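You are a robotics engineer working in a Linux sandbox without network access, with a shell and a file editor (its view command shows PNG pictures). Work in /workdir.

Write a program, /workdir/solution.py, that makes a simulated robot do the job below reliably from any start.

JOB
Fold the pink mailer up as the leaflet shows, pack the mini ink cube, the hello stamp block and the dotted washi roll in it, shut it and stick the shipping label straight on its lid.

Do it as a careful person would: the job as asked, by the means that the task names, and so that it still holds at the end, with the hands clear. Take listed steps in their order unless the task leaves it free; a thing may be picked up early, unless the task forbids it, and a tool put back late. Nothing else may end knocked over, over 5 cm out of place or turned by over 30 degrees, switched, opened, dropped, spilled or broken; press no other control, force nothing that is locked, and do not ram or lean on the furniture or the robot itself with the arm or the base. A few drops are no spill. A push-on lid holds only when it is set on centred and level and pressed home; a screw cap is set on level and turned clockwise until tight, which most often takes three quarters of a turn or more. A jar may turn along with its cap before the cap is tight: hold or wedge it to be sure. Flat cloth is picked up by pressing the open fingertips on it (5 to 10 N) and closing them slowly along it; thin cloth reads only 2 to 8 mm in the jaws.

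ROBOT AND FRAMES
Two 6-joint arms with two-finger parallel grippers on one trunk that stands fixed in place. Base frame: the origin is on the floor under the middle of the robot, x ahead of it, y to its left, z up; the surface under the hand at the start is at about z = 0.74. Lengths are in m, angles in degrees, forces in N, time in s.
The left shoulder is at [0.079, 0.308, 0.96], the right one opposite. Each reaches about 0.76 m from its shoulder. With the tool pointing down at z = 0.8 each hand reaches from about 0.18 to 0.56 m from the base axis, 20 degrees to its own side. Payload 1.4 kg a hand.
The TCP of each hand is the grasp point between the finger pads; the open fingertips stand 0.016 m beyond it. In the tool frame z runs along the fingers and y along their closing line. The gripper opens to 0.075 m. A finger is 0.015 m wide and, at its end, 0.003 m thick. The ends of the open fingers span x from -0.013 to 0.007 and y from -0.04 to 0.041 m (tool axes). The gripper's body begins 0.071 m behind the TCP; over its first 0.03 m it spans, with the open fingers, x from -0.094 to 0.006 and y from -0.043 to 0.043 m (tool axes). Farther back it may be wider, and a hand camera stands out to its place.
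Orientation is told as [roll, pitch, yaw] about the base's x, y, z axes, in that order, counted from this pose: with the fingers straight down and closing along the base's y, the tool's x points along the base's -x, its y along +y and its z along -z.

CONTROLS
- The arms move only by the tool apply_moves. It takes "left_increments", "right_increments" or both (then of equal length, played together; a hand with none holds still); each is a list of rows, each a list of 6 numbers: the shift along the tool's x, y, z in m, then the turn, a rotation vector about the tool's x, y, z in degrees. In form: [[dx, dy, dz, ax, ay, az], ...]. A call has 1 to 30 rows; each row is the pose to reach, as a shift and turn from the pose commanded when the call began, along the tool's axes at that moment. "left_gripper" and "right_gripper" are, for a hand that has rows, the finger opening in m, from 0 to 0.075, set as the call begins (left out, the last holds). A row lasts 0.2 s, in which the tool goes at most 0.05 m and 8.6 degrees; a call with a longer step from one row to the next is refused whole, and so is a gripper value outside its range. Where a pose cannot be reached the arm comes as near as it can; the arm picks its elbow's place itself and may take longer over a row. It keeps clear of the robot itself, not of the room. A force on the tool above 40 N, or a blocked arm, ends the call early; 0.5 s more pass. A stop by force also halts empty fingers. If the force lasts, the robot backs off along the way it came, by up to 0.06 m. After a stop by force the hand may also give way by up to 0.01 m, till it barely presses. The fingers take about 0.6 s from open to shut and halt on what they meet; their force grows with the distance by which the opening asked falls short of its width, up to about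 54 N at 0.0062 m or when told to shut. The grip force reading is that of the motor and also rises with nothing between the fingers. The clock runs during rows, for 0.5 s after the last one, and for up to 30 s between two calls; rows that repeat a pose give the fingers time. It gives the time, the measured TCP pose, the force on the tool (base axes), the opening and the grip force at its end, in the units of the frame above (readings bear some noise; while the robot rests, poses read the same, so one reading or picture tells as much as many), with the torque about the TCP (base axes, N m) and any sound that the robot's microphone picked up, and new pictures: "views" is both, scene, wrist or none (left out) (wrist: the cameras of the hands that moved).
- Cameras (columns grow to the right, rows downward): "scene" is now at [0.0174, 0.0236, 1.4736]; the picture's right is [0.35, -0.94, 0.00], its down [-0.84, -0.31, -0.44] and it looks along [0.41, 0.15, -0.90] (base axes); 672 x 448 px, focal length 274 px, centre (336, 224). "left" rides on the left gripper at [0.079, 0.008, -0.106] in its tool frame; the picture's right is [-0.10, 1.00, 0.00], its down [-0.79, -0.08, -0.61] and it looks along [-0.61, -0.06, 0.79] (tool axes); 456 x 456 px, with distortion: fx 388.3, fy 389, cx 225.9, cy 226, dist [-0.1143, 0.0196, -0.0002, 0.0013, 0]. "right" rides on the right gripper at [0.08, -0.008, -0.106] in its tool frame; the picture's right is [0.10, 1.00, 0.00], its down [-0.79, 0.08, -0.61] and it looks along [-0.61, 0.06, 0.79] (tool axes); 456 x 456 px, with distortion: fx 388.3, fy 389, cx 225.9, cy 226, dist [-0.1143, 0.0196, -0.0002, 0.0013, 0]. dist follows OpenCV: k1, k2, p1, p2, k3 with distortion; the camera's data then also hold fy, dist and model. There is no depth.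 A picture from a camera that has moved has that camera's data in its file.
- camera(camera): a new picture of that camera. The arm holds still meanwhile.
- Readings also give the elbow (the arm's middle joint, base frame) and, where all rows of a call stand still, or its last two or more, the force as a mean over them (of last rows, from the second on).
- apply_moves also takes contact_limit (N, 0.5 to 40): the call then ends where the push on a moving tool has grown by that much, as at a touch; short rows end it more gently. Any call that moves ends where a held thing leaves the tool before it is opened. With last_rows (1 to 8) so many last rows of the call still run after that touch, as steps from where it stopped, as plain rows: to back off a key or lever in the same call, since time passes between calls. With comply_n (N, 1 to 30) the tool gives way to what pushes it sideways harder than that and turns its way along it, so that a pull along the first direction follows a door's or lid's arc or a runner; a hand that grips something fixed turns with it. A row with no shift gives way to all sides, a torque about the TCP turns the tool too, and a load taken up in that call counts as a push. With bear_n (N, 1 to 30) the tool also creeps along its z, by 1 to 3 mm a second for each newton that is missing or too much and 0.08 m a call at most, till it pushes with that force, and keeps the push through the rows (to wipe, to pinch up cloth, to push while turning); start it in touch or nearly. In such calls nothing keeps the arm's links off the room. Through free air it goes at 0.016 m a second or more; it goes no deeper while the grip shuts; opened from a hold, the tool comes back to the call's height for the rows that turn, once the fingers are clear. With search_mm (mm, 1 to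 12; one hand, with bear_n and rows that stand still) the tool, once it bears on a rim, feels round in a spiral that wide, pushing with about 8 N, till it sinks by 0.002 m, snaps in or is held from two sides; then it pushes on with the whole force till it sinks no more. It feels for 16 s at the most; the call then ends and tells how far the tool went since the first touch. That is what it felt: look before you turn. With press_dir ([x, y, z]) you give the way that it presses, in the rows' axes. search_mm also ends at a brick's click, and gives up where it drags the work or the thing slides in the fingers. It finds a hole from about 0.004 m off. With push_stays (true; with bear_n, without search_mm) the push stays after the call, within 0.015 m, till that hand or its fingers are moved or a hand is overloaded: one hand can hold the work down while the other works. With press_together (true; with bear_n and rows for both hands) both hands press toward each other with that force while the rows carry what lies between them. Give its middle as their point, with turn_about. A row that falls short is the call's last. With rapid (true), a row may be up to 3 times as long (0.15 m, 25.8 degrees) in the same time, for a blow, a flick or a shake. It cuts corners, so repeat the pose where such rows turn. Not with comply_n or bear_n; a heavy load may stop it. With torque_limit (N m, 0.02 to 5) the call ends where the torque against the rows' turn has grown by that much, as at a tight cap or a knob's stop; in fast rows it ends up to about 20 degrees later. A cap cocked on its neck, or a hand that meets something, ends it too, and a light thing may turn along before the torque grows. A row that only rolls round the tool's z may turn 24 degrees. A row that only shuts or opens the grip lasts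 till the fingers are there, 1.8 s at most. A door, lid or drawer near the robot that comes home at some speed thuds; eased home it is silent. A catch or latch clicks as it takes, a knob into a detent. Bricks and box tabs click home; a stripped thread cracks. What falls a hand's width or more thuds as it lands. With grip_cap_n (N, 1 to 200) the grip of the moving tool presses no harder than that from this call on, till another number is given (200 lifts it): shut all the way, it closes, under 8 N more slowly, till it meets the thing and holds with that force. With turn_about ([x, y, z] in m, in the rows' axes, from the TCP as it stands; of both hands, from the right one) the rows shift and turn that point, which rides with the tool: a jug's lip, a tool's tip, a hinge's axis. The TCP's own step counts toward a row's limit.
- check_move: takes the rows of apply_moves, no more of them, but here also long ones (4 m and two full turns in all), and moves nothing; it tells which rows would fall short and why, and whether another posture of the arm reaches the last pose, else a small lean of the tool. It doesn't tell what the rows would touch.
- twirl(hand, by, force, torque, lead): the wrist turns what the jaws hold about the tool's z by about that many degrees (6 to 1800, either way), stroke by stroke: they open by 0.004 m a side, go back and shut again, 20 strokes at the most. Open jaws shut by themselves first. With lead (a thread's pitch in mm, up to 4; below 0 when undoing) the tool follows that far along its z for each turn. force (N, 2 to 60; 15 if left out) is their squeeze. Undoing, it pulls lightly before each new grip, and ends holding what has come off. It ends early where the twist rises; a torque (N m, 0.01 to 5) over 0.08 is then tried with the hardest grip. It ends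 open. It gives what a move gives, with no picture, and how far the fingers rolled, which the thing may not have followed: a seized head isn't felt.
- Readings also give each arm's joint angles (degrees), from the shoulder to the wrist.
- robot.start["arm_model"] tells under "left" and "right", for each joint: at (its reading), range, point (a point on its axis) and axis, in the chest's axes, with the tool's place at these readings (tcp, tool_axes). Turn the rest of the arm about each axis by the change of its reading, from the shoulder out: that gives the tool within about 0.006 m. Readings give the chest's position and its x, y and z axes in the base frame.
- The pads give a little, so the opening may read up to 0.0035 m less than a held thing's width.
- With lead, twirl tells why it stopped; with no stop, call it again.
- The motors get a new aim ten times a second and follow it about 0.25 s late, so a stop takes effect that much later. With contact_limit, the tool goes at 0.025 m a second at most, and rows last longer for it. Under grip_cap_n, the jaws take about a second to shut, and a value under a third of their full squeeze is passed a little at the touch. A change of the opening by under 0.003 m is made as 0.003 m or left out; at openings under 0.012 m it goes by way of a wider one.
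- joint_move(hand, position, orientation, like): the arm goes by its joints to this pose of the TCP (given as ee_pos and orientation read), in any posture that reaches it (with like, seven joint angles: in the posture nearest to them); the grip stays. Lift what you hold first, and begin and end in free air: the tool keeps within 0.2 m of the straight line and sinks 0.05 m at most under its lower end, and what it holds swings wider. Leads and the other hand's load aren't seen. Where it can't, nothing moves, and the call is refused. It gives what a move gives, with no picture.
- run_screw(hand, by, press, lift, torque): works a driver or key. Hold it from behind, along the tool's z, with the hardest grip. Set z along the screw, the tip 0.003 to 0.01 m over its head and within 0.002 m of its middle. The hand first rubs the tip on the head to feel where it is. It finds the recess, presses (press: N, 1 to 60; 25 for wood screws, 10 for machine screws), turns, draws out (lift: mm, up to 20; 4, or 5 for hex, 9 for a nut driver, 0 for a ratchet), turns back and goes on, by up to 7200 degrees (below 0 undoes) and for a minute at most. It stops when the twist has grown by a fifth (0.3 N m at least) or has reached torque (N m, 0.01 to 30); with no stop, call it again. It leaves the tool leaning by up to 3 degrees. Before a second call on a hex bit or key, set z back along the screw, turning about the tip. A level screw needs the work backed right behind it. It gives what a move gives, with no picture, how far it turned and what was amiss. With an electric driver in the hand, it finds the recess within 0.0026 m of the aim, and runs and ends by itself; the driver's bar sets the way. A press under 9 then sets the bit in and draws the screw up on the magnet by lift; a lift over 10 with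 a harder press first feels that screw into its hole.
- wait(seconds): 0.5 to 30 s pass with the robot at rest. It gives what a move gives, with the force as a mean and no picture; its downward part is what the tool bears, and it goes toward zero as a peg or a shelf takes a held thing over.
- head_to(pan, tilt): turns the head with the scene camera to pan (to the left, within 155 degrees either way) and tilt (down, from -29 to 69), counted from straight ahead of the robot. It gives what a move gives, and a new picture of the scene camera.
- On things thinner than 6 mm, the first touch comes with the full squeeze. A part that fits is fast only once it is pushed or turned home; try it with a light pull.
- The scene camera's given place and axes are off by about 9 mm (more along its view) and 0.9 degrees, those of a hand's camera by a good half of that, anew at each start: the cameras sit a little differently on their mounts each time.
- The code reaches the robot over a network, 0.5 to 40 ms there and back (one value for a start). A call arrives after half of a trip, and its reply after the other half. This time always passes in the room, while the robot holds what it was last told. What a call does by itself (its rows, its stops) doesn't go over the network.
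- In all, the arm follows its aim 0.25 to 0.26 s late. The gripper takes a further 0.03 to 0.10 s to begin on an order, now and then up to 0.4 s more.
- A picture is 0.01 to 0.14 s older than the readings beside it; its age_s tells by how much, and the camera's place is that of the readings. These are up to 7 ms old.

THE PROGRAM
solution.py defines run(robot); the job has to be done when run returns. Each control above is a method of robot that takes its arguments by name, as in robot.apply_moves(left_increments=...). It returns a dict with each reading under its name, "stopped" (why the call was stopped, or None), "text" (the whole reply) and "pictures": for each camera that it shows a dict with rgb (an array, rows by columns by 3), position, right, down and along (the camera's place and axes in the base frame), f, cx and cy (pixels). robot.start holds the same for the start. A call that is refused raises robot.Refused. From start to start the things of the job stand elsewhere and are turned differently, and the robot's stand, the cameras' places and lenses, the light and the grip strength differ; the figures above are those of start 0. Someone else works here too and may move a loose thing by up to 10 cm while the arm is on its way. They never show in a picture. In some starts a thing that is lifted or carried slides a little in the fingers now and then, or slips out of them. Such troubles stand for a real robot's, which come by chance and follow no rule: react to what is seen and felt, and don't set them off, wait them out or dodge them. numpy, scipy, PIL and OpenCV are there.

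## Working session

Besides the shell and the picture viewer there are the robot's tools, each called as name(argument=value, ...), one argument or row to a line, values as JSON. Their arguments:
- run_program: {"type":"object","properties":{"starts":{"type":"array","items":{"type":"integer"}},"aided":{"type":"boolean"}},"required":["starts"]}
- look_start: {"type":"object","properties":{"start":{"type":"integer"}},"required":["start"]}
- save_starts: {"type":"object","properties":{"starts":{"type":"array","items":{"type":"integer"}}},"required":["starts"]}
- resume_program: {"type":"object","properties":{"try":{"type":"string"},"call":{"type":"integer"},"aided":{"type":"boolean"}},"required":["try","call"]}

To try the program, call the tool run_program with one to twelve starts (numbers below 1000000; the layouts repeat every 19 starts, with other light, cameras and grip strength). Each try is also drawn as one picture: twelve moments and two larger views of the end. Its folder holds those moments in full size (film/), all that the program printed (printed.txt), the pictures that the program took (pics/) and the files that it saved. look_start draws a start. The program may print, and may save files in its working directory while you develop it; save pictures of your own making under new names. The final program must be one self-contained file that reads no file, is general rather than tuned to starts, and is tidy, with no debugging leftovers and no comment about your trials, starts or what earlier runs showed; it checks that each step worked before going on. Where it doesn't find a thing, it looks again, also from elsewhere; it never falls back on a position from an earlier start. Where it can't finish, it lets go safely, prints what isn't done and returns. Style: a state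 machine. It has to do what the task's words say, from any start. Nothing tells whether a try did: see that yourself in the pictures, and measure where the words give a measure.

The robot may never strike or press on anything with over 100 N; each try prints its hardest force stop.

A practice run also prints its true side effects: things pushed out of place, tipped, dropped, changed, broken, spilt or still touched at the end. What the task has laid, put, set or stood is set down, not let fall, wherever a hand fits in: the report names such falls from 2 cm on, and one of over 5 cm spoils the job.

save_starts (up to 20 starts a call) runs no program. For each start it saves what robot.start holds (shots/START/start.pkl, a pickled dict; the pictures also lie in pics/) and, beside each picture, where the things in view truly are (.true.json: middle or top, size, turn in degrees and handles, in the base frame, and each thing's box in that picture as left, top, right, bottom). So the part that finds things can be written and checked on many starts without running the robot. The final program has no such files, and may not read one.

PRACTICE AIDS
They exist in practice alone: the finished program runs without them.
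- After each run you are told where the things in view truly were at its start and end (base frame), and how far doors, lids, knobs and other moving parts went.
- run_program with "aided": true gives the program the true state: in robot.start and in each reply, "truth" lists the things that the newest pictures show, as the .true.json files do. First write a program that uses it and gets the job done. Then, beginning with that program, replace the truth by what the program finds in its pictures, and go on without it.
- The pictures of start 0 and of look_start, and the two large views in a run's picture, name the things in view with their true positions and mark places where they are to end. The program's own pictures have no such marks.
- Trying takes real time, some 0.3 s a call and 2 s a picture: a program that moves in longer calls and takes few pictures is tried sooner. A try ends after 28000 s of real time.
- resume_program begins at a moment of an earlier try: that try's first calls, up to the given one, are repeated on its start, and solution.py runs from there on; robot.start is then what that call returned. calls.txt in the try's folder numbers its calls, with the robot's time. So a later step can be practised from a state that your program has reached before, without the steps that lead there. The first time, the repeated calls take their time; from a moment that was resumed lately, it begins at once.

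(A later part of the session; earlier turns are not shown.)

```bash
cd /workdir && grep -n "W{" dev/harness.py | cut -c1-330; dev/py - <<'E'
from ed import *
sub('''        """The joint readings at which the hand truly has a pose, and their room to the limits."""
''','''        """The joint readings at which the hand truly has a pose, and their room to the limits.
        Where the wrist would be just past a limit, it stays inside and the hand leans a little instead."""
''')
sub('''            asked = Chain(hand, q).pose @ inverse(true_chain(hand, q, errors).pose) @ pose
        return solve_arm(hand, asked)
''','''            asked = Chain(hand, q).pose @ inverse(true_chain(hand, q, errors).pose) @ pose
        q, room = solve_arm(hand, asked)
        wrist = np.clip(q[3:], *(JOINT_RANGE[3:] + (3, -3)).T)
        if not 0 < np.abs(wrist - q[3:]).max() < 24:
            return q, room
        q[3:] = wrist
        for _ in range(5):
            chain = true_chain(hand, q, errors)
            levers = np.radians(chain.levers(chain.pose[:3, 3])[:3])
            q[:3] += levers @ np.linalg.solve(levers.T @ levers + 0.1 * np.eye(3), (pose - chain.pose)[:3, 3])
        return solve_arm(hand, Chain(hand, q).pose)
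''')
sub("red, tint, hidden = images","red, tint, pink, hidden = images")
sub("np.abs(colour[:, -1]) > 0.09)","(colour[:, -1] < -0.09) | (sample(pink, line[:, -1], 0) > 0))")
sub('images = [(view.colours(0.7)[..., 0], redness(view.colours(1.0))) for view in views]','images = [(view.colours(0.7)[..., 0], redness(view.colours(1.0)), view.tinted("pink")) for view in views]')
E
dev/py dev/build.py lib; dev/py tmp/a.py | head -4; dev/py dev/ru.py 88.142 88.136:0:500
```

```text
[362.6 129.7  -5. ] [383.5 118.    0.2]
[380. 354. 125.] [ -13.   19.  103.   67.   69. -106.] 11.7 30.0
[443. 266. 111.] [-12.  54.  63.  85.  43. -37.] 3.0 22.7
[445. 225. 101.] [ -7.  58.  60.  85.  40. -30.] 3.0 11.5
6:97 28:79 49:78 51:97 113:89 122:90 125:87 128:91 132:95 135:87 144:96 154:77 158:90 165:66 170:82 179:66 189:84 198:93 205:76 208:94 222:73 231:87 241:95 255:76 263:89 282:90 6:95 28:79 49:80 52:96 58:72 68:85 71:89 74:86 77:86 82:96 87:87 97:89 100:93 103:95 106:96 111:96 116:86 126:89 129:89 132:90 135:96 140:96 143:94 152:96 162:66 166:84 173:68 182:77 192:90 195:92 198:91 202:91 207:85 217:88 220:90 223:91 226:92 231:94 235:93 244:89 253:76 260:78 263:89 277:81 286:86 295:90 307:85 310:88 317:87 320:89 327:89 331:88 343:93 357:97 371:94 396:69 408:87 417:94 424:95 429:96 436:94 439:100 453:95 492:94
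mean [-3.   1.4  0.1] max [10.4  3.3  0.9]
```

```bash
cd /workdir && grep -n "wrist_force" dev/harness.py | cut -c1-400; dev/py - <<'E'
from ed import *
sub('''class Arm:
    """What one arm has been told."""
''','''def tip_levers(hand, q):
    chain = Chain(hand, q)
    return chain.levers(chain.pose[:3, 3]) / 1000


def give_for(hand, q, push):
    """How far the joints are told to go beyond q for the sake of a push."""
    return tip_levers(hand, q) @ push * (JOINT_GIVE + JOINT_FLEX)


class Arm:
    """What one arm has been told."""
''')
sub('''    def levers(self):
        chain = Chain(self.hand, self.goal)
        return chain.levers(chain.pose[:3, 3]) / 1000

    def give(self):
        """How far the joints are told to go beyond the goal for the sake of the push."""
        return self.levers() @ self.push * (JOINT_GIVE + JOINT_FLEX)
''','''    def give(self):
        return give_for(self.hand, self.goal, self.push)
''')
sub("levers = self.arms[hand].levers()","levers = tip_levers(hand, self.arms[hand].goal)")
sub('''    """About how far the hand and the forearm are from the nearest of the points and from the mat."""
    planes, firsts, corners = hand_shape(hand, round(gap))''','''    """About how far the hand and the forearm are from the nearest of the points, up to 30 mm."""
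    planes, firsts, _ = hand_shape(hand, round(gap))''')
sub("least = min(gaps.min(initial=30), place(chain.pose, corners)[:, 2].min() + 3)","least = gaps.min(initial=30)")
sub('''        """The least clearance over a list of joint angles; the search ends once it is not enough."""
        least = np.inf
        for q in joints:
            least = min(least, clearance(hand, self.body.chain(hand, q), gap, points))
''','''        """The least clearance from the points and the mat over a list of joint angles, as far as it is enough."""
        least, corners = np.inf, hand_shape(hand, round(gap))[2]
        for q in joints:
            chain = self.body.chain(hand, q)
            least = min(least, clearance(hand, chain, gap, points), place(chain.pose, corners)[:, 2].min() + 3)
''')
redef("    def roomiest(",'''    def roomiest(self, poses, gap, force):
        """The pose for pressing down in which the hand is clearest of its limits, the room and the other arm.
        The robot also keeps the pose that is asked for, which lies deeper, well away from its base."""
        points, base = np.vstack([self.room.fixed, self.room.other_arm(self.name)]), skin([lattice(*BASE_PLATE)], 16)

        def room(pose):
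            q, spare = self.body.joints_for(self.name, self.world(pose))
            asked = Chain(self.name, q + give_for(self.name, q, -force * EZ))
            return min(spare, clearance(self.name, self.body.chain(self.name, q), gap, points),
                       1.5 * clearance(self.name, asked, gap, base) - 28)

        return max(poses, key=room)
''')
redef("def hold_floor(",'''def hold_floor(hand):
    press_on(hand, "floor", [stance((0, 42, CARD), 90, (35, 90), at=(6, 0, 0))], 56, 24)
''')
redef("def hold_side_wall(",'''def hold_side_wall(hand):
    press_on(hand, "side wall", [stance((-10, 110, CARD), side, (36, side), at=(6, 0, 0)) for side in (100, 90, 110)], 40, 26)
''')
redef("def hold_side_flap(",'''def hold_side_flap(hand):
    press_on(hand, "side flap", [stance((-12, 172, CARD), side, (38, side), at=(6, 0, 0)) for side in range(105, 131, 5)], 30, 18)
''')
sub('"wall top", stance((10, 79, 56.5), 190, (31, 90)), 0','"wall top", [stance((10, 79, 56.5), 190, (31, 90))], 0')
sub('"label", hand.roomiest(poses), 0, 11','"label", poses, 0, 11')
sub('''def press_on(hand, part, pose, gap, force, inward=0.0):
    if hand.holds != part:
''','''def press_on(hand, part, poses, gap, force, inward=0.0):
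    if hand.holds != part:
        pose = hand.roomiest(poses, gap, force)
''')
sub('"wall top", stance((-5, 82, 57), 90, (7, 90), at=(6, 0, 0)), 24','"wall top", [stance((-5, 82, 57), 90, (7, 90), at=(6, 0, 0))], 24')
s=open('dev/dry.py').read()
s=s.replace("Room.sees=lambda *a:True","Room.sees=lambda r,t,v:not(t is r.label and F.g[job.worker.name]<5)")
s=s.replace("            F.q[h]=s.arms[h].goal=p[-1]\n","""            pu=np.atleast_2d((pushes or {}).get(h,np.zeros(3))).astype(float)
            for i in range(len(p)-1,-1,-2):
                if norm(pu[min(i,len(pu)-1)])<2.5: continue
                ch=Chain(h,p[i]+give_for(h,p[i],pu[min(i,len(pu)-1)])); note(h[0]+'-CMDplate',clearance(h,ch,F.g[h],parts['plate']),27); note(h[0]+'-CMDhh',clearance(h,ch,F.g[h],P['hh']),4)
            F.q[h]=s.arms[h].goal=p[-1]
""")
s=s.replace("note(h[0]+'-room',solve_arm(h,Chain(h,q).pose)[1],3)","note(h[0]+'-room',solve_arm(h,Chain(h,q).pose)[1],3.1)")
s=s.replace("note(h[0]+'-'+k,clearance(h,ch,F.g[h],pts+500*EZ),6)","note(h[0]+'-'+k,clearance(h,ch,F.g[h],pts+500*EZ),22 if k=='plate' else 5)")
open('dev/dry.py','w').write(s)
E
dev/py dev/build.py lib; (dev/py dev/dry.py 0,0,0,-5 2,-4,0,-5 3,-4,0,4 > tmp/d1.txt 2>&1 &  dev/py dev/dry.py 9,-4,0,-5 12,8,0,-4 10 > tmp/d2.txt 2>&1; wait); cat tmp/d1.txt tmp/d2.txt
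```

```text
30:            if odd: log('  call',s.n,name,str(odd.get('stopped') or odd)[:200],*([o[h+'_wrist_force'] for h in HANDS] if o.get('stopped') else []))
99:    log(re.sub(r'(?<=[\[ ]) +|\.(?=[ \]])','',f'[{G["spy"].n}] {tag} '+' '.join(f"{h[0]}{(B@b.pose(h))[:3,3].round()} e{B[:3,:3]@(b.pose(h)-b.goal(h))[:3,3]} F{(B[:3,:3]@b.force(h)).round()} g{b.gap(h):.1f}" for h in hands)+(' W%.0f/%.0f'%tuple(norm(np.array(b.reply[h+'_wrist_force'])) for h in HANDS))),' '.join(f'{k}:{v}' for k,v in ch.items()))
108:            for h in hands: a_=self.arms[h]; pickle.dump((G['spy'].n,where(),h,plain(a_),read_joints(self.reply,h),self.reply[h+'_wrist_force']),open('moves.pkl','ab'))
Traceback (most recent call last):
  File "/workdir/dev/dry.py", line 69, in <module>
    for a in sys.argv[1:]: v=list(map(int,a.split(','))); dry(v[0],v[1:] or (0,0,0))
                                                          ~~~^^^^^^^^^^^^^^^^^^^^^^^
  File "/workdir/dev/dry.py", line 61, in dry
    st_=job.state; job.step()
                   ~~~~~~~~^^
  File "/workdir/dev/lib.py", line 2435, in step
    self.state, self.failures = getattr(self, self.state)(), 0
                                ~~~~~~~~~~~~~~~~~~~~~~~~~^^
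  File "/workdir/dev/lib.py", line 2403, in finish
    x, y, yaw = plan_of(inverse(self.tracker.box @ frame(LABEL_PLACE)) @ label.pose)
                        ~~~~~~~~~~~~~~~~~~~~~~~~~~~~~~~~~~~~~~~~~~~~~~~^~~~~~~~~~~~
ValueError: matmul: Input operand 1 does not have enough dimensions (has 0, gufunc core with signature (n?,k),(k,m?)->(n?,m?) requires 1)
Traceback (most recent call last):
  File "/workdir/dev/dry.py", line 69, in <module>
    for a in sys.argv[1:]: v=list(map(int,a.split(','))); dry(v[0],v[1:] or (0,0,0))
                                                          ~~~^^^^^^^^^^^^^^^^^^^^^^^
  File "/workdir/dev/dry.py", line 61, in dry
    st_=job.state; job.step()
                   ~~~~~~~~^^
  File "/workdir/dev/lib.py", line 2435, in step
    self.state, self.failures = getattr(self, self.state)(), 0
                                ~~~~~~~~~~~~~~~~~~~~~~~~~^^
  File "/workdir/dev/lib.py", line 2403, in finish
    x, y, yaw = plan_of(inverse(self.tracker.box @ frame(LABEL_PLACE)) @ label.pose)
                        ~~~~~~~~~~~~~~~~~~~~~~~~~~~~~~~~~~~~~~~~~~~~~~~^~~~~~~~~~~~
ValueError: matmul: Input operand 1 does not have enough dimensions (has 0, gufunc core with signature (n?,k),(k,m?)->(n?,m?) requires 1)
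```

```bash
cd /workdir && sed -i "s/os.environ.get('UNTIL','')/os.environ.get('UNTIL','finish')/" dev/dry.py && dev/py - <<'E'
s=open('dev/harness.py').read()
s=s.replace("g{b.gap(h):.1f}\" for h in hands","g{b.gap(h):.1f}/{b.reply[h+'_grasp_force']:.0f}\" for h in hands")
open('dev/harness.py','w').write(s)
E
dev/py dev/build.py lib; (dev/py dev/dry.py 0,0,0,-5 2,-4,0,-5 3,-4,0,4 > tmp/d1.txt 2>&1 &  dev/py dev/dry.py 9,-4,0,-5 12,8,0,-4 10 > tmp/d2.txt 2>&1; wait); cat tmp/d1.txt tmp/d2.txt
```

```text
0 tan[ 492 371 -180 ] drag[354 116 0 ] drag[354 116 -5 ] | side_wall/click_side_wall l-CMDplate 24, other_ears/tuck_back_ear r-feeder 4, side_wall/curl_side_flap r-feeder 5, side_wall/raise_side_wall r-plate 16, side_wall/roll_side_wall r-plate 19, side_wall/roll_side_wall r-CMDplate 16, side_wall/click_side_wall r-plate 19, side_wall/click_side_wall r-hh -2, side_wall/click_side_wall r-CMDplate 18, side_wall/click_side_wall r-CMDhh -13, pack/park> r-room 3, wing/fold_wing> l-room 3, wing/fold_wing l-room 3, take_label/move r-room 2, leave_label/move r-plate 18, press_label/approach> r-plate 20 16s
2 purple[399 353 135 ] tan[ 418 425 -180 ] drag[346 84 0 ] drag[342 84 -5 ] | make_room/put_aside> l-plate 14, make_room/put_aside l-plate 9, lift_front/lift_front_wall l-plate 18, side_wall/roll_side_wall l-CMDplate 19, side_wall/click_side_wall l-CMDplate 16, side_wall/click_side_wall l-plate 22, other_ears/tuck_back_ear r-feeder 3, side_wall/curl_side_flap r-feeder 5, side_wall/raise_side_wall r-plate 9, side_wall/roll_side_wall r-plate 9, side_wall/roll_side_wall r-CMDplate 9, side_wall/click_side_wall r-plate 11, side_wall/click_side_wall r-hh -1, side_wall/click_side_wall r-CMDplate 7, side_wall/click_side_wall r-CMDhh -11, pack/carry l-plate 15, pack/put_down l-plate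 15, shut/press_lid l-CMDplate 25, leave_label/move r-plate 9, press_label/approach> r-plate 16 17s
3 drag[290 68 0 ] drag[354 68 0 ] drag[350 68 4 ] | square_up/drag> l-plate 12, square_up/drag l-plate 8, stand_ear/pry_front_ear> l-plate 19, stand_ear/pry_front_ear l-plate 19, stand_ear/pry_front_ear l-CMDplate 20, stand_ear/stand_front_ear l-plate 17, lift_front/lift_front_wall l-plate 13, side_wall/raise_side_wall l-plate 16, side_wall/roll_side_wall l-plate 18, side_wall/roll_side_wall l-CMDplate 16, side_wall/click_side_wall l-plate 19, side_wall/click_side_wall l-hh 2, side_wall/click_side_wall l-CMDplate 14, change_sides/stand_by> r-hh 3, other_ears/tuck_front_ear r-feeder -2, side_wall/roll_side_wall r-CMDplate 24, side_wall/click_side_wall r-CMDplate 24, side_wall/click_side_wall r-CMDhh -1, pack/carry l-plate 11, pack/put_down l-plate 21, leave_label/move r-plate 9, press_label/approach> r-plate 17 18s
9 tan[ 614 270 -180 ] teal[393 362 0 ] drag[354 12 0 ] drag[350 12 -5 ] | side_wall/roll_side_wall l-CMDplate 26, side_wall/click_side_wall l-hh 4, side_wall/click_side_wall l-CMDplate 23, side_wall/raise_side_wall r-plate 15, side_wall/roll_side_wall r-plate 16, side_wall/roll_side_wall r-CMDplate 13, side_wall/click_side_wall r-plate 20, side_wall/click_side_wall r-CMDplate 12, side_wall/click_side_wall r-CMDhh -5, pack/carry l-plate 20, pack/put_down l-plate 21, leave_label/move r-plate 14, press_label/approach> r-plate 18 16s
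12 teal[ 391 395 -180 ] purple[511 357 -30 ] drag[354 116 -0 ] drag[362 116 -4 ] | make_room/put_aside> l-plate 17, make_room/put_aside l-plate 17, side_wall/roll_side_wall r-CMDplate 23, side_wall/click_side_wall r-hh -1, side_wall/click_side_wall r-CMDplate 23, side_wall/click_side_wall r-CMDhh -11, pack/park> r-room 3, wing/fold_wing> l-room 3, wing/fold_wing l-room 3, take_label/move r-room 1, lay_label/move r-room 3, leave_label/move r-plate 21 16s
10 purple[ 293 -463 -75 ] tan[ 228 -500 45 ] teal[ 228 -415 180 ] drag[374 -68 -11 ] teal[ 403 -353 -180 ] !! take_label: the label is out of reach | square_up/park> r-plate 14, raise_lid/swing_lid> r-leaf -6, raise_lid/swing_lid r-leaf -2, stand_ear/pry_front_ear r-CMDplate 27, stand_ear/stand_front_ear r-plate 18, side_wall/raise_side_wall r-plate 20, side_wall/roll_side_wall r-CMDplate 23, side_wall/click_side_wall r-CMDplate 23, other_ears/tuck_back_ear> l-feeder -20, other_ears/tuck_back_ear l-feeder -16, other_ears/tuck_front_ear> l-feeder -8, pack/pick> r-plate 10, pack/pick r-plate 15, pack/carry r-plate 10, pack/put_aside> r-plate 8, pack/put_aside r-plate 14, wing/fold_wing> l-feeder -28, wing/fold_wing l-feeder -26, wing/hold_front_wall> l-feeder -5 18s
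```

```bash
cd /workdir && cat > dev/x_probe.py <<'E'
def main(robot):
    job=restore(robot); b=job.body; job.park(); plate=skin([lattice(*BASE_PLATE)],16); to_tcp=frame(-TIP_BEYOND_TCP*EZ)
    h='right'; H=job.hands[h]; b.get_in_step(h); first=True
    def cmd(box,st,push):
        job.tracker.put_box(*box,1,1); q=solve_arm(h,H.world(st))[0]; return Chain(h,q+give_for(h,q,vec(*push))).pose
    cases=[]
    for y in (120,0,-60):
        cases+=[('flap',cmd((354,y,-4),stance((-12,172,CARD),125,(38,125),at=(6,0,0)),(0,0,-18))),('flap0',cmd((300,y,-4),stance((-12,172,CARD),125,(38,125),at=(6,0,0)),(0,0,0))),
            ('click',cmd((354,y,-4),at_side_flap((75,19),-5,12),(0,0,-6))),('raise',cmd((354,y,-4),at_side_flap((70,75),32,62),(0,0,0))),('ear',cmd((345,y,-4),at_flat_ear(30),(0,0,0)))]
    for name,P in cases:
        xs=np.arange(16,-43,-2); poses=[shifted(P,x*EX) for x in xs]; back=inverse(b.arms[h].command@to_tcp)
        rows=[[*(s[:3,3]/1000).tolist(),*rotvec_of(s[:3,:3]).tolist()] for s in (back@p@to_tcp for p in poses)]
        r=robot.check_move(right_increments=rows); t=r['text']
        if first: log(t[:500]); first=False
        m=re.search(r'rows? (\d+)',t)
        if m: i=int(m.group(1))-1; ch=Chain(h,solve_arm(h,poses[i])[0]); log(name,i,'eye',place(poses[i],CAMERA_MOUNT[h][:3,3]).round(),'clear %.0f'%clearance(h,ch,75,plate),t[m.end():m.end()+50].replace('\n',' '))
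        else: log(name,'free')
E
dev/py dev/build.py dev from=88.135:239 exp=dev/x_probe.py
```

```text
(no output)
```

resume_program(
  try="088_start135",
  call=239,
  aided=true,
)

```text
start 135: the program ran to its end; ended at 337 s after 23 calls; force stops 0; side effects: none; picture: runs/089_start135/film.png
truly, at the start (base frame, m): pink mailer middle [0.341, 0.043, 0.75], turned -93.0 degrees; mini ink cube middle [0.498, 0.384, 0.758], turned -16.0 degrees; pink mailer inside top [0.345, 0.043, 0.752], turned -93.0 degrees; hello stamp block middle [0.541, 0.198, 0.758], turned -128.0 degrees; dotted washi roll middle [0.28, 0.331, 0.757], turned 128.0 degrees; shipping label middle [0.396, -0.226, 0.824], turned -89.0 degrees; pink mailer right front ear middle [0.26, -0.055, 0.75], turned to -0.0 degrees (shut 90.0, open 0.0); pink mailer front wall middle [0.263, 0.047, 0.75], turned to 0.0 degrees (shut 90.0, open 0.0); pink mailer right outer wall middle [0.336, -0.067, 0.75], turned to 0.0 degrees (shut 90.0, open 0.0); pink mailer right wall top middle [0.335, -0.097, 0.75], turned to -0.0 degrees (shut 90.0, open 0.0); pink mailer right inner wall middle [0.333, -0.125, 0.75], turned to -0.0 degrees (shut 90.0, open 0.0); pink mailer right back ear middle [0.413, -0.063, 0.75], turned to 0.0 degrees (shut 90.0, open 0.0); green project mat middle [0.374, 0.088, 0.744], turned -89.0 degrees; pink mailer back wall middle [0.419, 0.04, 0.75], turned to -0.0 degrees (shut 90.0, open 0.0); pink mailer left front ear middle [0.269, 0.149, 0.75], turned to -0.0 degrees (shut 90.0, open 0.0); pink mailer left outer wall middle [0.346, 0.153, 0.75], turned to 0.0 degrees (shut 90.0, open 0.0)
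truly, at the end (base frame, m): pink mailer middle [0.354, 0.093, 0.75], turned -94.0 degrees; mini ink cube middle [0.498, 0.384, 0.758], turned -16.0 degrees; pink mailer inside top [0.358, 0.093, 0.752], turned -94.0 degrees; hello stamp block middle [0.428, 0.43, 0.758], turned -180.0 degrees; dotted washi roll middle [0.391, 0.359, 0.757], turned 130.0 degrees; shipping label middle [0.396, -0.226, 0.824], turned -89.0 degrees; label feeder middle [0.442, -0.225, 0.786], turned -89.0 degrees; pink mailer left inner wall middle [0.366, 0.261, 0.751], turned to -0.0 degrees (shut 90.0, open 0.0); pink mailer left wall top middle [0.364, 0.233, 0.751], turned to -0.0 degrees (shut 90.0, open 0.0); pink mailer left front ear middle [0.304, 0.176, 0.784], turned to 90.3 degrees (shut 90.0, open 0.0); pink mailer left outer wall middle [0.362, 0.203, 0.75], turned to 0.0 degrees (shut 90.0, open 0.0); pink mailer right inner wall middle [0.343, -0.075, 0.751], turned to -0.0 degrees (shut 90.0, open 0.0); pink mailer left back ear middle [0.435, 0.19, 0.763], turned to 0.0 degrees (shut 90.0, open 0.0); pink mailer right wall top middle [0.345, -0.046, 0.751], turned to -0.0 degrees (shut 90.0, open 0.0); pink mailer left lid wing middle [0.503, 0.174, 0.8], turned to 0.0 degrees (shut 90.0, open 0.0); pink mailer front wall middle [0.283, 0.098, 0.768], turned to 40.7 degrees (shut 90.0, open 0.0)
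truly, parts that move: pink mailer right front ear turns from 90 (shut) to 0 (open) degrees: -0 at the start, -0 to -0 on the way, 0 at the end; pink mailer front wall turns from 90 (shut) to 0 (open) degrees: 0 at the start, 0 to 75.4 on the way, 40.7 at the end; pink mailer right outer wall turns from 90 (shut) to 0 (open) degrees: 0 at the start, 0 to 0 on the way, 0 at the end; pink mailer right wall top turns from 90 (shut) to 0 (open) degrees: -0 at the start, -0 to -0 on the way, -0 at the end; pink mailer right inner wall turns from 90 (shut) to 0 (open) degrees: -0 at the start, -0 to -0 on the way, -0 at the end; pink mailer right back ear turns from 90 (shut) to 0 (open) degrees: 0 at the start, 0 to 0 on the way, 0 at the end; pink mailer back wall turns from 90 (shut) to 0 (open) degrees: -0 at the start, -0 to 71.7 on the way, 28.6 at the end; pink mailer left front ear turns from 90 (shut) to 0 (open) degrees: -0 at the start, -0 to 153.1 on the way, 90.3 at the end
```

```bash
cd /workdir && grep -v "^\[" runs/089*/log.txt | cut -c1-300
```

```text
right hand would fall short: row 15, 16, 17, 18, 19, 20, 21, 22, 23, 24, 25, 26, 27, 28, 29, 30 (row 15: the arm would meet the robot's body; short by 0.005 m and 0.0 degrees; no clear posture reaches the last pose from here; it does with the tool turned by [-23.0, 19.0, 1.0] degrees about the base 
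flap 14 eye [ 180. -212.   47.] clear 18 , 16, 17, 18, 19, 20, 21, 22, 23, 24, 25, 26, 27, 
flap0 15 eye [ 183. -160.   53.] clear 17 , 17, 18, 19, 20, 21, 22, 23, 24, 25, 26, 27, 28, 
click 15 eye [184.  41.  93.] clear 8 , 17, 18, 19, 20, 21, 22, 23, 24, 25, 26, 27, 28, 
raise free
ear free
flap 11 eye [ 180. -306.   52.] clear 15 , 13, 14, 15, 16, 17, 18, 19, 20, 21, 22, 23, 24, 
flap0 15 eye [ 183. -280.   53.] clear 16 , 17, 18, 19, 20, 21, 22, 23, 24, 25, 26, 27, 28, 
click 14 eye [184. -78. 100.] clear 7 , 16, 17, 18, 19, 20, 21, 22, 23, 24, 25, 26, 27, 
raise free
ear free
flap 12 eye [ 181. -352.   51.] clear 16 , 14, 15, 16, 17, 18, 19, 20, 21, 22, 23, 24, 25, 
flap0 15 eye [ 183. -340.   53.] clear 16 , 17, 18, 19, 20, 21, 22, 23, 24, 25, 26, 27, 28, 
click 14 eye [ 183. -137.  102.] clear 7 , 16, 17, 18, 19, 20, 21, 22, 23, 24, 25, 26, 27, 
raise free
ear free
```

```bash
cd /workdir && grep -h "^  call" runs/088*/log.txt | grep -v "robot's body" | sed 's/call [0-9]*//' | cut -c1-170 | sort | uniq -c | sort -rn | head -12; G="bend_back|look|!!" W=150 dev/lg 88.133 178 215 | grep -v "look [lr]s" | cut -c1-130;  for s in 136 138 145; do G="bend_back" W=120 dev/lg 88.$s 100 400 | grep "back:1[34]" | sed -n 1,2p; done
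```

```text
      8    apply_moves {'heard': 'click'}
      1    apply_moves {'right hand out of reach, approached as far as the arm can': "row 1 (row 1: the arm can't take that pose from this posture; short by 0.0 m and 4.0 degrees
      1    apply_moves stopped in row 2 (right hand): the held thing left the tool; the commanded pose is now the measured one [0.1, 0.8, 0.8] [0.2, -0.6, -0.2]
      1    apply_moves stopped in row 2 (right hand): the held thing left the tool; the commanded pose is now the measured one [-1.0, -0.2, 0.5] [-0.7, -0.7, 0.1]
      1    apply_moves stopped in row 1 (right hand): the held thing left the tool; the commanded pose is now the measured one [-0.7, 0.4, 2.6] [1.0, -0.8, -1.3]
      1    apply_moves stopped in row 1 (right hand): the held thing left the tool; the commanded pose is now the measured one [-0.7, 0.3, 1.1] [0.1, -0.2, -0.8]
      1    apply_moves stopped in row 1 (left hand): the held thing left the tool; the commanded pose is now the measured one [1.2, -0.5, -1.3] [0.0, 0.0, 1.4]
      1    apply_moves stopped in row 1 (left hand): the held thing left the tool; the commanded pose is now the measured one [-1.2, -0.5, -1.1] [-1.8, -1.9, 4.4]
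      1    apply_moves stopped in row 1 (left hand): the force on the tool passed its limit at 40 N (the readings are from after the stop); the commanded pose is now the measured
[185] lift_lid l[219 47 64] e[4.1 7.5 2.5] F[0 -2 -1] g0.0 W5/25 back:28 lid:0 ro:4 rt:1 rbe:2 :T349,119,-1 z9 t5
[187] lift_lid l[-60 38 123] e[-0.1 -2.1 2.4] F[-0 -0 -1] g0.0 W4/24 back:130 lid:8 rbe:-1 :T349,119,-1 z1 t0
[188] bend_back_wall_over l[39 39 39] e[9.5 -0.5 3.7] F[-1 -1 -1] g0.0 W2/24 back:120 lid:2 ro:0
[189] bend_back_wall_over l[27 40 30] e[6.2 -0.2 4.7] F[-5 -1 -8] g0.0 W11/24 back:140 lbe:-6 :T349,119,-1
[191] bend_back_wall_over l[59 41 48] e[0.9 1.7 -0.1] F[-0 -1 -0] g0.0 W6/22 front:43 back:90 lid:1 lo:0 lbe:-1 :T348,120,-1 z1 t0
[192] bend_back_wall_over l[75 40 48] e[0.7 1.3 -0.2] F[-0 -1 -0] g0.0 W5/24 front:42 back:84 :T349,120,-1 z1 t0
[193] bend_back_wall_over l[76 150 49] e[1.3 0.7 1 ] F[-0 -1 -1] g0.0 W6/23 back:86 lt:0 li:0
[196] look lrs box [352.5 124.7  -0.4] T349,120,-1 z1 t0 agr 0.88 98/32/324 front=40(42) back=82(86) lid=2 lfe=87~6 lbe=-3(-1) lw=
!! stand_back: the back wall does not stand
[298] lift_lid l[-61 38 122] e[-1.1 -2.2 1.3] F[-0 1 -0] g0.0 W4/21 back:130 lid:8 rbe:-1 :T352,65,0 z1 t0
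[300] bend_back_wall_over l[17 36 34] e[-3.1 -3.8 9.1] F[-4 -0 -9] g0.0 W12/20 front:43 back:141 lbe:-8 tan:343,412,9,-1
[259] lift_lid l[-61 38 122] e[-0.9 -1.6 1.5] F[-0 0 -0] g0.0 W4/23 front:37 back:130 lid:8 rfe:1 rbe:-1 :T362,-24,1 z1 
[261] bend_back_wall_over l[24 37 31] e[3.3 -3.1 6.1] F[-5 0 -7] g0.0 W10/22 front:39 back:140 lbe:-5 :T362,-24,1
[218] lift_lid l[-60 37 122] e[0.3 -2.8 1.1] F[-0 1 0] g0.0 W5/24 back:130 lid:8 rbe:-1 :T354,112,0 z1 t0
[220] bend_back_wall_over l[28 40 28] e[7.7 -0.4 3.4] F[-6 -0 -7] g0.0 W12/23 front:41 back:140 lbe:-5 :T354,112,0
```

```bash
cd /workdir && for r in 088_start133 088_start136 088_start138 088_start145 084_start119 084_start120 084_start123 084_start126; do echo $r $(awk '/^== .* stand_back/{p=1} /^== .* stand_front/{p=0} p' runs/$r/log.txt | grep -E "bend_back|look lrs|^==" | grep -oE "back:(1[34][0-9])|back=[0-9~]+\([0-9]+\)|first_back" ); done
```

```text
088_start133 back:130 back:140 back=82(86) back:134 back:141 back=85(88) first_back back=67(68) back=85(84)
088_start136 back:130 back:141 back=85(85) first_back back=68(68) back=85(87)
088_start138 back:130 back:140 back=84(84) back:133 back:142 back=86(86) first_back back=70(70) back=86(86)
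088_start145 back:130 back:140 back=82(85) back:134 back:140 back=84(85) first_back back=67(67) back=85(85)
084_start119 back:130 back:141 back=85(83) first_back back=67(68) back=84(85)
084_start120 back:142 back=87(86) first_back back=68(68) back=86(86)
084_start123 back:131 back:140 back=85(86) first_back back=67(69) back=85(85)
084_start126 back:131 back:139 back=82(83) back:132 back:141 back=83(85) first_back back=66(67) back=83(85)
```

```bash
cd /workdir && dev/py - <<'E'
from ed import *
sub("BASE_PLATE = ((-75, 152), (-425, 425), (85, 146))","BASE_PLATE = ((-75, 152), (-425, 425), (55, 146))")
sub("1.5 * clearance(self.name, asked, gap, base) - 28","clearance(self.name, asked, gap, base) - 13")
sub('self.angle("back") > 84 - 2 * self.failures','self.angle("back") > 80 - self.failures')
s=open('dev/dry.py').read().replace("(fx[:,2]>84)","(fx[:,2]>54)").replace("parts['plate']),27)","parts['plate']),14)").replace("22 if k=='plate'","12 if k=='plate'")
open('dev/dry.py','w').write(s)
E
dev/py dev/build.py dev from=88.142:205 until=first_back_ear
```

```text
(no output)
```

resume_program(
  try="088_start142",
  call=205,
  aided=true,
)

```text
start 142: the program ran to its end; ended at 358 s after 48 calls; force stops 0; side effects: km box right inner is still touched; picture: runs/090_start142/film.png
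truly, at the start (base frame, m): pink mailer middle [0.394, 0.002, 0.75], turned -89.0 degrees; mini ink cube middle [0.301, 0.192, 0.758], turned -7.0 degrees; pink mailer inside top [0.398, 0.002, 0.752], turned -89.0 degrees; hello stamp block middle [0.609, 0.216, 0.758], turned 114.0 degrees; dotted washi roll middle [0.438, 0.296, 0.757], turned -146.0 degrees; shipping label middle [0.489, -0.312, 0.824], turned -89.0 degrees; pink mailer left inner wall middle [0.392, 0.171, 0.75], turned to -0.0 degrees (shut 90.0, open 0.0); pink mailer left wall top middle [0.392, 0.142, 0.75], turned to -0.0 degrees (shut 90.0, open 0.0); pink mailer left front ear middle [0.316, 0.103, 0.75], turned to -0.0 degrees (shut 90.0, open 0.0); pink mailer left outer wall middle [0.393, 0.112, 0.75], turned to 0.0 degrees (shut 90.0, open 0.0); pink mailer right front ear middle [0.319, -0.101, 0.75], turned to -0.0 degrees (shut 90.0, open 0.0); pink mailer front wall middle [0.317, 0.001, 0.75], turned to 0.0 degrees (shut 90.0, open 0.0); pink mailer right outer wall middle [0.396, -0.108, 0.75], turned to 0.0 degrees (shut 90.0, open 0.0); pink mailer right wall top middle [0.396, -0.138, 0.75], turned to -0.0 degrees (shut 90.0, open 0.0); pink mailer left back ear middle [0.469, 0.105, 0.75], turned to 0.0 degrees (shut 90.0, open 0.0); pink mailer right inner wall middle [0.397, -0.167, 0.75], turned to -0.0 degrees (shut 90.0, open 0.0)
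truly, at the end (base frame, m): pink mailer middle [0.352, 0.007, 0.75], turned -94.0 degrees; mini ink cube middle [0.395, 0.356, 0.758], turned 0.0 degrees; pink mailer inside top [0.356, 0.006, 0.752], turned -94.0 degrees; hello stamp block middle [0.595, 0.261, 0.758], turned -180.0 degrees; dotted washi roll middle [0.438, 0.296, 0.757], turned -146.0 degrees; shipping label middle [0.489, -0.312, 0.824], turned -89.0 degrees; pink mailer right inner wall middle [0.34, -0.162, 0.75], turned to 0.2 degrees (shut 90.0, open 0.0); pink mailer right wall top middle [0.342, -0.133, 0.75], turned to -0.2 degrees (shut 90.0, open 0.0); pink mailer left back ear middle [0.416, 0.104, 0.775], turned to -7.0 degrees (shut 90.0, open 0.0); pink mailer right outer wall middle [0.344, -0.103, 0.75], turned to 0.0 degrees (shut 90.0, open 0.0); pink mailer left lid wing middle [0.418, 0.093, 0.854], turned to 0.0 degrees (shut 90.0, open 0.0); pink mailer right front ear middle [0.27, -0.09, 0.76], turned to 1.4 degrees (shut 90.0, open 0.0); pink mailer left inner wall middle [0.364, 0.175, 0.75], turned to 0.0 degrees (shut 90.0, open 0.0); pink mailer left wall top middle [0.362, 0.146, 0.75], turned to 0.0 degrees (shut 90.0, open 0.0); pink mailer right back ear middle [0.401, -0.099, 0.775], turned to -7.0 degrees (shut 90.0, open 0.0); pink mailer left outer wall middle [0.36, 0.116, 0.75], turned to 0.0 degrees (shut 90.0, open 0.0)
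truly, parts that move: pink mailer left inner wall turns from 90 (shut) to 0 (open) degrees: -0 at the start, -0 to -0 on the way, 0 at the end; pink mailer left wall top turns from 90 (shut) to 0 (open) degrees: -0 at the start, -0 to -0 on the way, 0 at the end; pink mailer left front ear turns from 90 (shut) to 0 (open) degrees: -0 at the start, -0 to 154 on the way, 89.3 at the end; pink mailer left outer wall turns from 90 (shut) to 0 (open) degrees: 0 at the start, 0 to 0.1 on the way, 0 at the end; pink mailer right front ear turns from 90 (shut) to 0 (open) degrees: -0 at the start, -0 to 1.4 on the way, 1.4 at the end; pink mailer front wall turns from 90 (shut) to 0 (open) degrees: 0 at the start, 0 to 41.6 on the way, 20 at the end; pink mailer right outer wall turns from 90 (shut) to 0 (open) degrees: 0 at the start, 0 to 3.3 on the way, 0 at the end; pink mailer right wall top turns from 90 (shut) to 0 (open) degrees: -0 at the start, -0.2 to 0.9 on the way, -0.2 at the end
```

```bash
cd /workdir && grep -E "pinch|lift_front|!!|call|press_on" runs/090*/log.txt | cut -c1-150
```

```text
== 205 lift_front left f0 t=0
[209] lift_front/lift_front_wall l[-85 83 36] e[-2.9 2.7 0.6] F[0 -1 -1] g33.8/0 W2/25 
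[213] lift_front_wall/pinch l[-83 80 37] e[-1.3 -0.3 1.8] F[0 0 -1] g2.4/19 W2/25 front:0 lfe:89
[214] lift_front/lift_front_wall l[-43 84 47] e[-29.8 3.9 21.8] F[7 -0 -7] g2.5/21 W14/23 front:42 lfe:88 :T352,6,-4
[216] lift_front/lift_front_wall l[-50 85 46] e[-18 4.6 4.5] F[3 -0 -0] g2.5/20 W4/25 front:31 lfe:89
[217] lift_front_wall/let_go l[-50 85 45] e[-17.7 5.1 4.2] F[3 -0 -0] g2.5/20 W4/25 
[218] lift_front_wall/let_go l[-39 81 40] e[-6.8 1.3 -1.5] F[1 0 1] g30.4/0 W2/25 front:20
[219] lift_front_wall/let_go l[-34 79 83] e[-1.8 -1 -3.1] F[1 0 1] g30.4/0 W2/25 
[231] hold_side_flap/press_on r[-12 -168 13] e[-1.3 -0.4 -1.6] F[-0 -0 1] g30.0/0 W2/3 
[235] hold_side_flap/press_on r[-16 -170 6] e[-4.9 -2.3 -0.4] F[1 2 -5] g29.8/0 W3/8 ri:0
[236] hold_side_flap/press_on r[-17 -171 3] e[-6.6 -3.1 -3.2] F[1 1 -18] g29.8/0 W3/24 
```

```bash
cd /workdir && cat > dev/x_grip.py <<'E'
def main(robot):
    job=restore(robot); hand=job.worker; b=job.body
    def pose(front, up=0):
        point = on("left front ear", (-82, 120, CARD / 2), front=front, left_front_ear=90)
        return stance(point + up * EZ, 180, (front / 4, 0), at=(0, 0, -6))
    hand.approach(pose(0, 30), 34); hand.go(pose(0)); hand.settle()
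    def st(t): log('@',t,'%.2f'%b.gap('left'),b.reply['left_grasp_force'],b.reply['time'])
    for gap,cap in ((0,6),(0,3),(0,1),(0,9),(2.2,200),(1.5,200)):
        b.grip('left',gap,grip_cap_n=cap); st((gap,cap)); hand.dwell(1); st('wait'); b.grip('left',gap,grip_cap_n=cap); st('again'); hand.go(hand.here(),hand.here()); st('rows')
        b.grip('left',20)
E
dev/py dev/build.py dev from=88.142:205 exp=dev/x_grip.py
```

```text
(no output)
```

resume_program(
  try="088_start142",
  call=205,
  aided=true,
)

```text
start 142: the program ran to its end; ended at 334 s after 38 calls; force stops 0; side effects: km box is still touched; picture: runs/091_start142/film.png
truly, at the start (base frame, m): pink mailer middle [0.394, 0.002, 0.75], turned -89.0 degrees; mini ink cube middle [0.301, 0.192, 0.758], turned -7.0 degrees; pink mailer inside top [0.398, 0.002, 0.752], turned -89.0 degrees; hello stamp block middle [0.609, 0.216, 0.758], turned 114.0 degrees; dotted washi roll middle [0.438, 0.296, 0.757], turned -146.0 degrees; shipping label middle [0.489, -0.312, 0.824], turned -89.0 degrees; pink mailer left inner wall middle [0.392, 0.171, 0.75], turned to -0.0 degrees (shut 90.0, open 0.0); pink mailer left wall top middle [0.392, 0.142, 0.75], turned to -0.0 degrees (shut 90.0, open 0.0); pink mailer left front ear middle [0.316, 0.103, 0.75], turned to -0.0 degrees (shut 90.0, open 0.0); pink mailer left outer wall middle [0.393, 0.112, 0.75], turned to 0.0 degrees (shut 90.0, open 0.0); pink mailer right front ear middle [0.319, -0.101, 0.75], turned to -0.0 degrees (shut 90.0, open 0.0); pink mailer front wall middle [0.317, 0.001, 0.75], turned to 0.0 degrees (shut 90.0, open 0.0); pink mailer right outer wall middle [0.396, -0.108, 0.75], turned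 to 0.0 degrees (shut 90.0, open 0.0); pink mailer right wall top middle [0.396, -0.138, 0.75], turned to -0.0 degrees (shut 90.0, open 0.0); pink mailer left back ear middle [0.469, 0.105, 0.75], turned to 0.0 degrees (shut 90.0, open 0.0); pink mailer right inner wall middle [0.397, -0.167, 0.75], turned to -0.0 degrees (shut 90.0, open 0.0)
truly, at the end (base frame, m): pink mailer middle [0.348, 0.005, 0.75], turned -91.0 degrees; mini ink cube middle [0.395, 0.356, 0.758], turned 0.0 degrees; pink mailer inside top [0.352, 0.005, 0.752], turned -91.0 degrees; hello stamp block middle [0.595, 0.261, 0.758], turned -180.0 degrees; dotted washi roll middle [0.438, 0.296, 0.757], turned -146.0 degrees; pink mailer left front ear middle [0.273, 0.087, 0.773], turned to 88.7 degrees (shut 90.0, open 0.0); pink mailer right outer wall middle [0.345, -0.105, 0.751], turned to 0.1 degrees (shut 90.0, open 0.0); pink mailer front wall middle [0.27, 0.007, 0.751], turned to 0.1 degrees (shut 90.0, open 0.0); pink mailer right front ear middle [0.269, -0.095, 0.751], turned to 0.1 degrees (shut 90.0, open 0.0); pink mailer right wall top middle [0.345, -0.135, 0.751], turned to -0.0 degrees (shut 90.0, open 0.0); pink mailer back wall middle [0.422, 0.003, 0.764], turned to 30.9 degrees (shut 90.0, open 0.0); pink mailer right back ear middle [0.418, -0.099, 0.763], turned to 0.0 degrees (shut 90.0, open 0.0); pink mailer left outer wall middle [0.35, 0.115, 0.751], turned to 0.1 degrees (shut 90.0, open 0.0); pink mailer left wall top middle [0.351, 0.145, 0.751], turned to -0.0 degrees (shut 90.0, open 0.0); pink mailer right inner wall middle [0.344, -0.164, 0.751], turned to -0.0 degrees (shut 90.0, open 0.0); pink mailer left inner wall middle [0.352, 0.174, 0.751], turned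 to -0.0 degrees (shut 90.0, open 0.0)
truly, parts that move: pink mailer left inner wall turns from 90 (shut) to 0 (open) degrees: -0 at the start, -0 to -0 on the way, -0 at the end; pink mailer left wall top turns from 90 (shut) to 0 (open) degrees: -0 at the start, -0 to -0 on the way, -0 at the end; pink mailer left front ear turns from 90 (shut) to 0 (open) degrees: -0 at the start, -0 to 91.5 on the way, 88.7 at the end; pink mailer left outer wall turns from 90 (shut) to 0 (open) degrees: 0 at the start, 0 to 0.1 on the way, 0.1 at the end; pink mailer right front ear turns from 90 (shut) to 0 (open) degrees: -0 at the start, -0 to 0.1 on the way, 0.1 at the end; pink mailer front wall turns from 90 (shut) to 0 (open) degrees: 0 at the start, 0 to 0.1 on the way, 0.1 at the end; pink mailer right outer wall turns from 90 (shut) to 0 (open) degrees: 0 at the start, 0 to 0.1 on the way, 0.1 at the end; pink mailer right wall top turns from 90 (shut) to 0 (open) degrees: -0 at the start, -0 to -0 on the way, -0 at the end
```

```bash
cd /workdir && grep -E "^@|!!|call" runs/091*/log.txt | cut -c1-150 | paste -sd' ' | sed 's/@ (/\n(/g'; grep "== .* lift_front" runs/088_start133/log.txt
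```

```text
(0, 6) 2.40 19.7 293.9 @ wait 2.40 19.4 295.5 @ again 2.40 19.8 296.4 @ rows 2.40 19.8 297.4 
(0, 3) 2.70 7.3 301.0 @ wait 2.70 7.6 302.6 @ again 2.70 7.0 303.5 @ rows 2.70 7.3 304.4 
(0, 1) 3.30 2.7 307.3 @ wait 3.30 2.6 308.9 @ again 3.30 3.0 309.8 @ rows 3.30 2.5 310.8 
(0, 9) 2.50 12.3 314.4 @ wait 2.50 12.2 315.9 @ again 2.50 12.4 316.9 @ rows 2.50 12.2 317.8   call 233 apply_moves stopped in row 2 (left hand): the held thing left the tool; the commanded pose is now the measured one [0.0, -0.4, 0.0] [-0.2,  
(2.2, 200) 1.90 56.7 322.6 @ wait 1.90 56.9 324.2 @ again 1.90 57.4 325.1 @ rows 1.90 56.8 326.1 
(1.5, 200) 2.70 8.9 329.1 @ wait 2.70 8.6 330.6 @ again 2.70 9.3 331.6 @ rows 2.70 9.5 332.5
== 150 lift_front left f0 t=221.5
```

```bash
cd /workdir && dev/py - <<'E'
from ed import *
sub('''    hand.pinch(6)
''','''    for force in (4, 3, 5, 2, 4):  # the ear has to swivel between the pads, and a light grip comes out unevenly
        if hand.gap() < 10:
            hand.body.grip(hand.name, 16)
        hand.pinch(force)
        if 4.5 < hand.body.reply[hand.name + "_grasp_force"] < 11:
            break
''')
E
dev/py dev/build.py dev fail=6
```

```text
(no output)
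```

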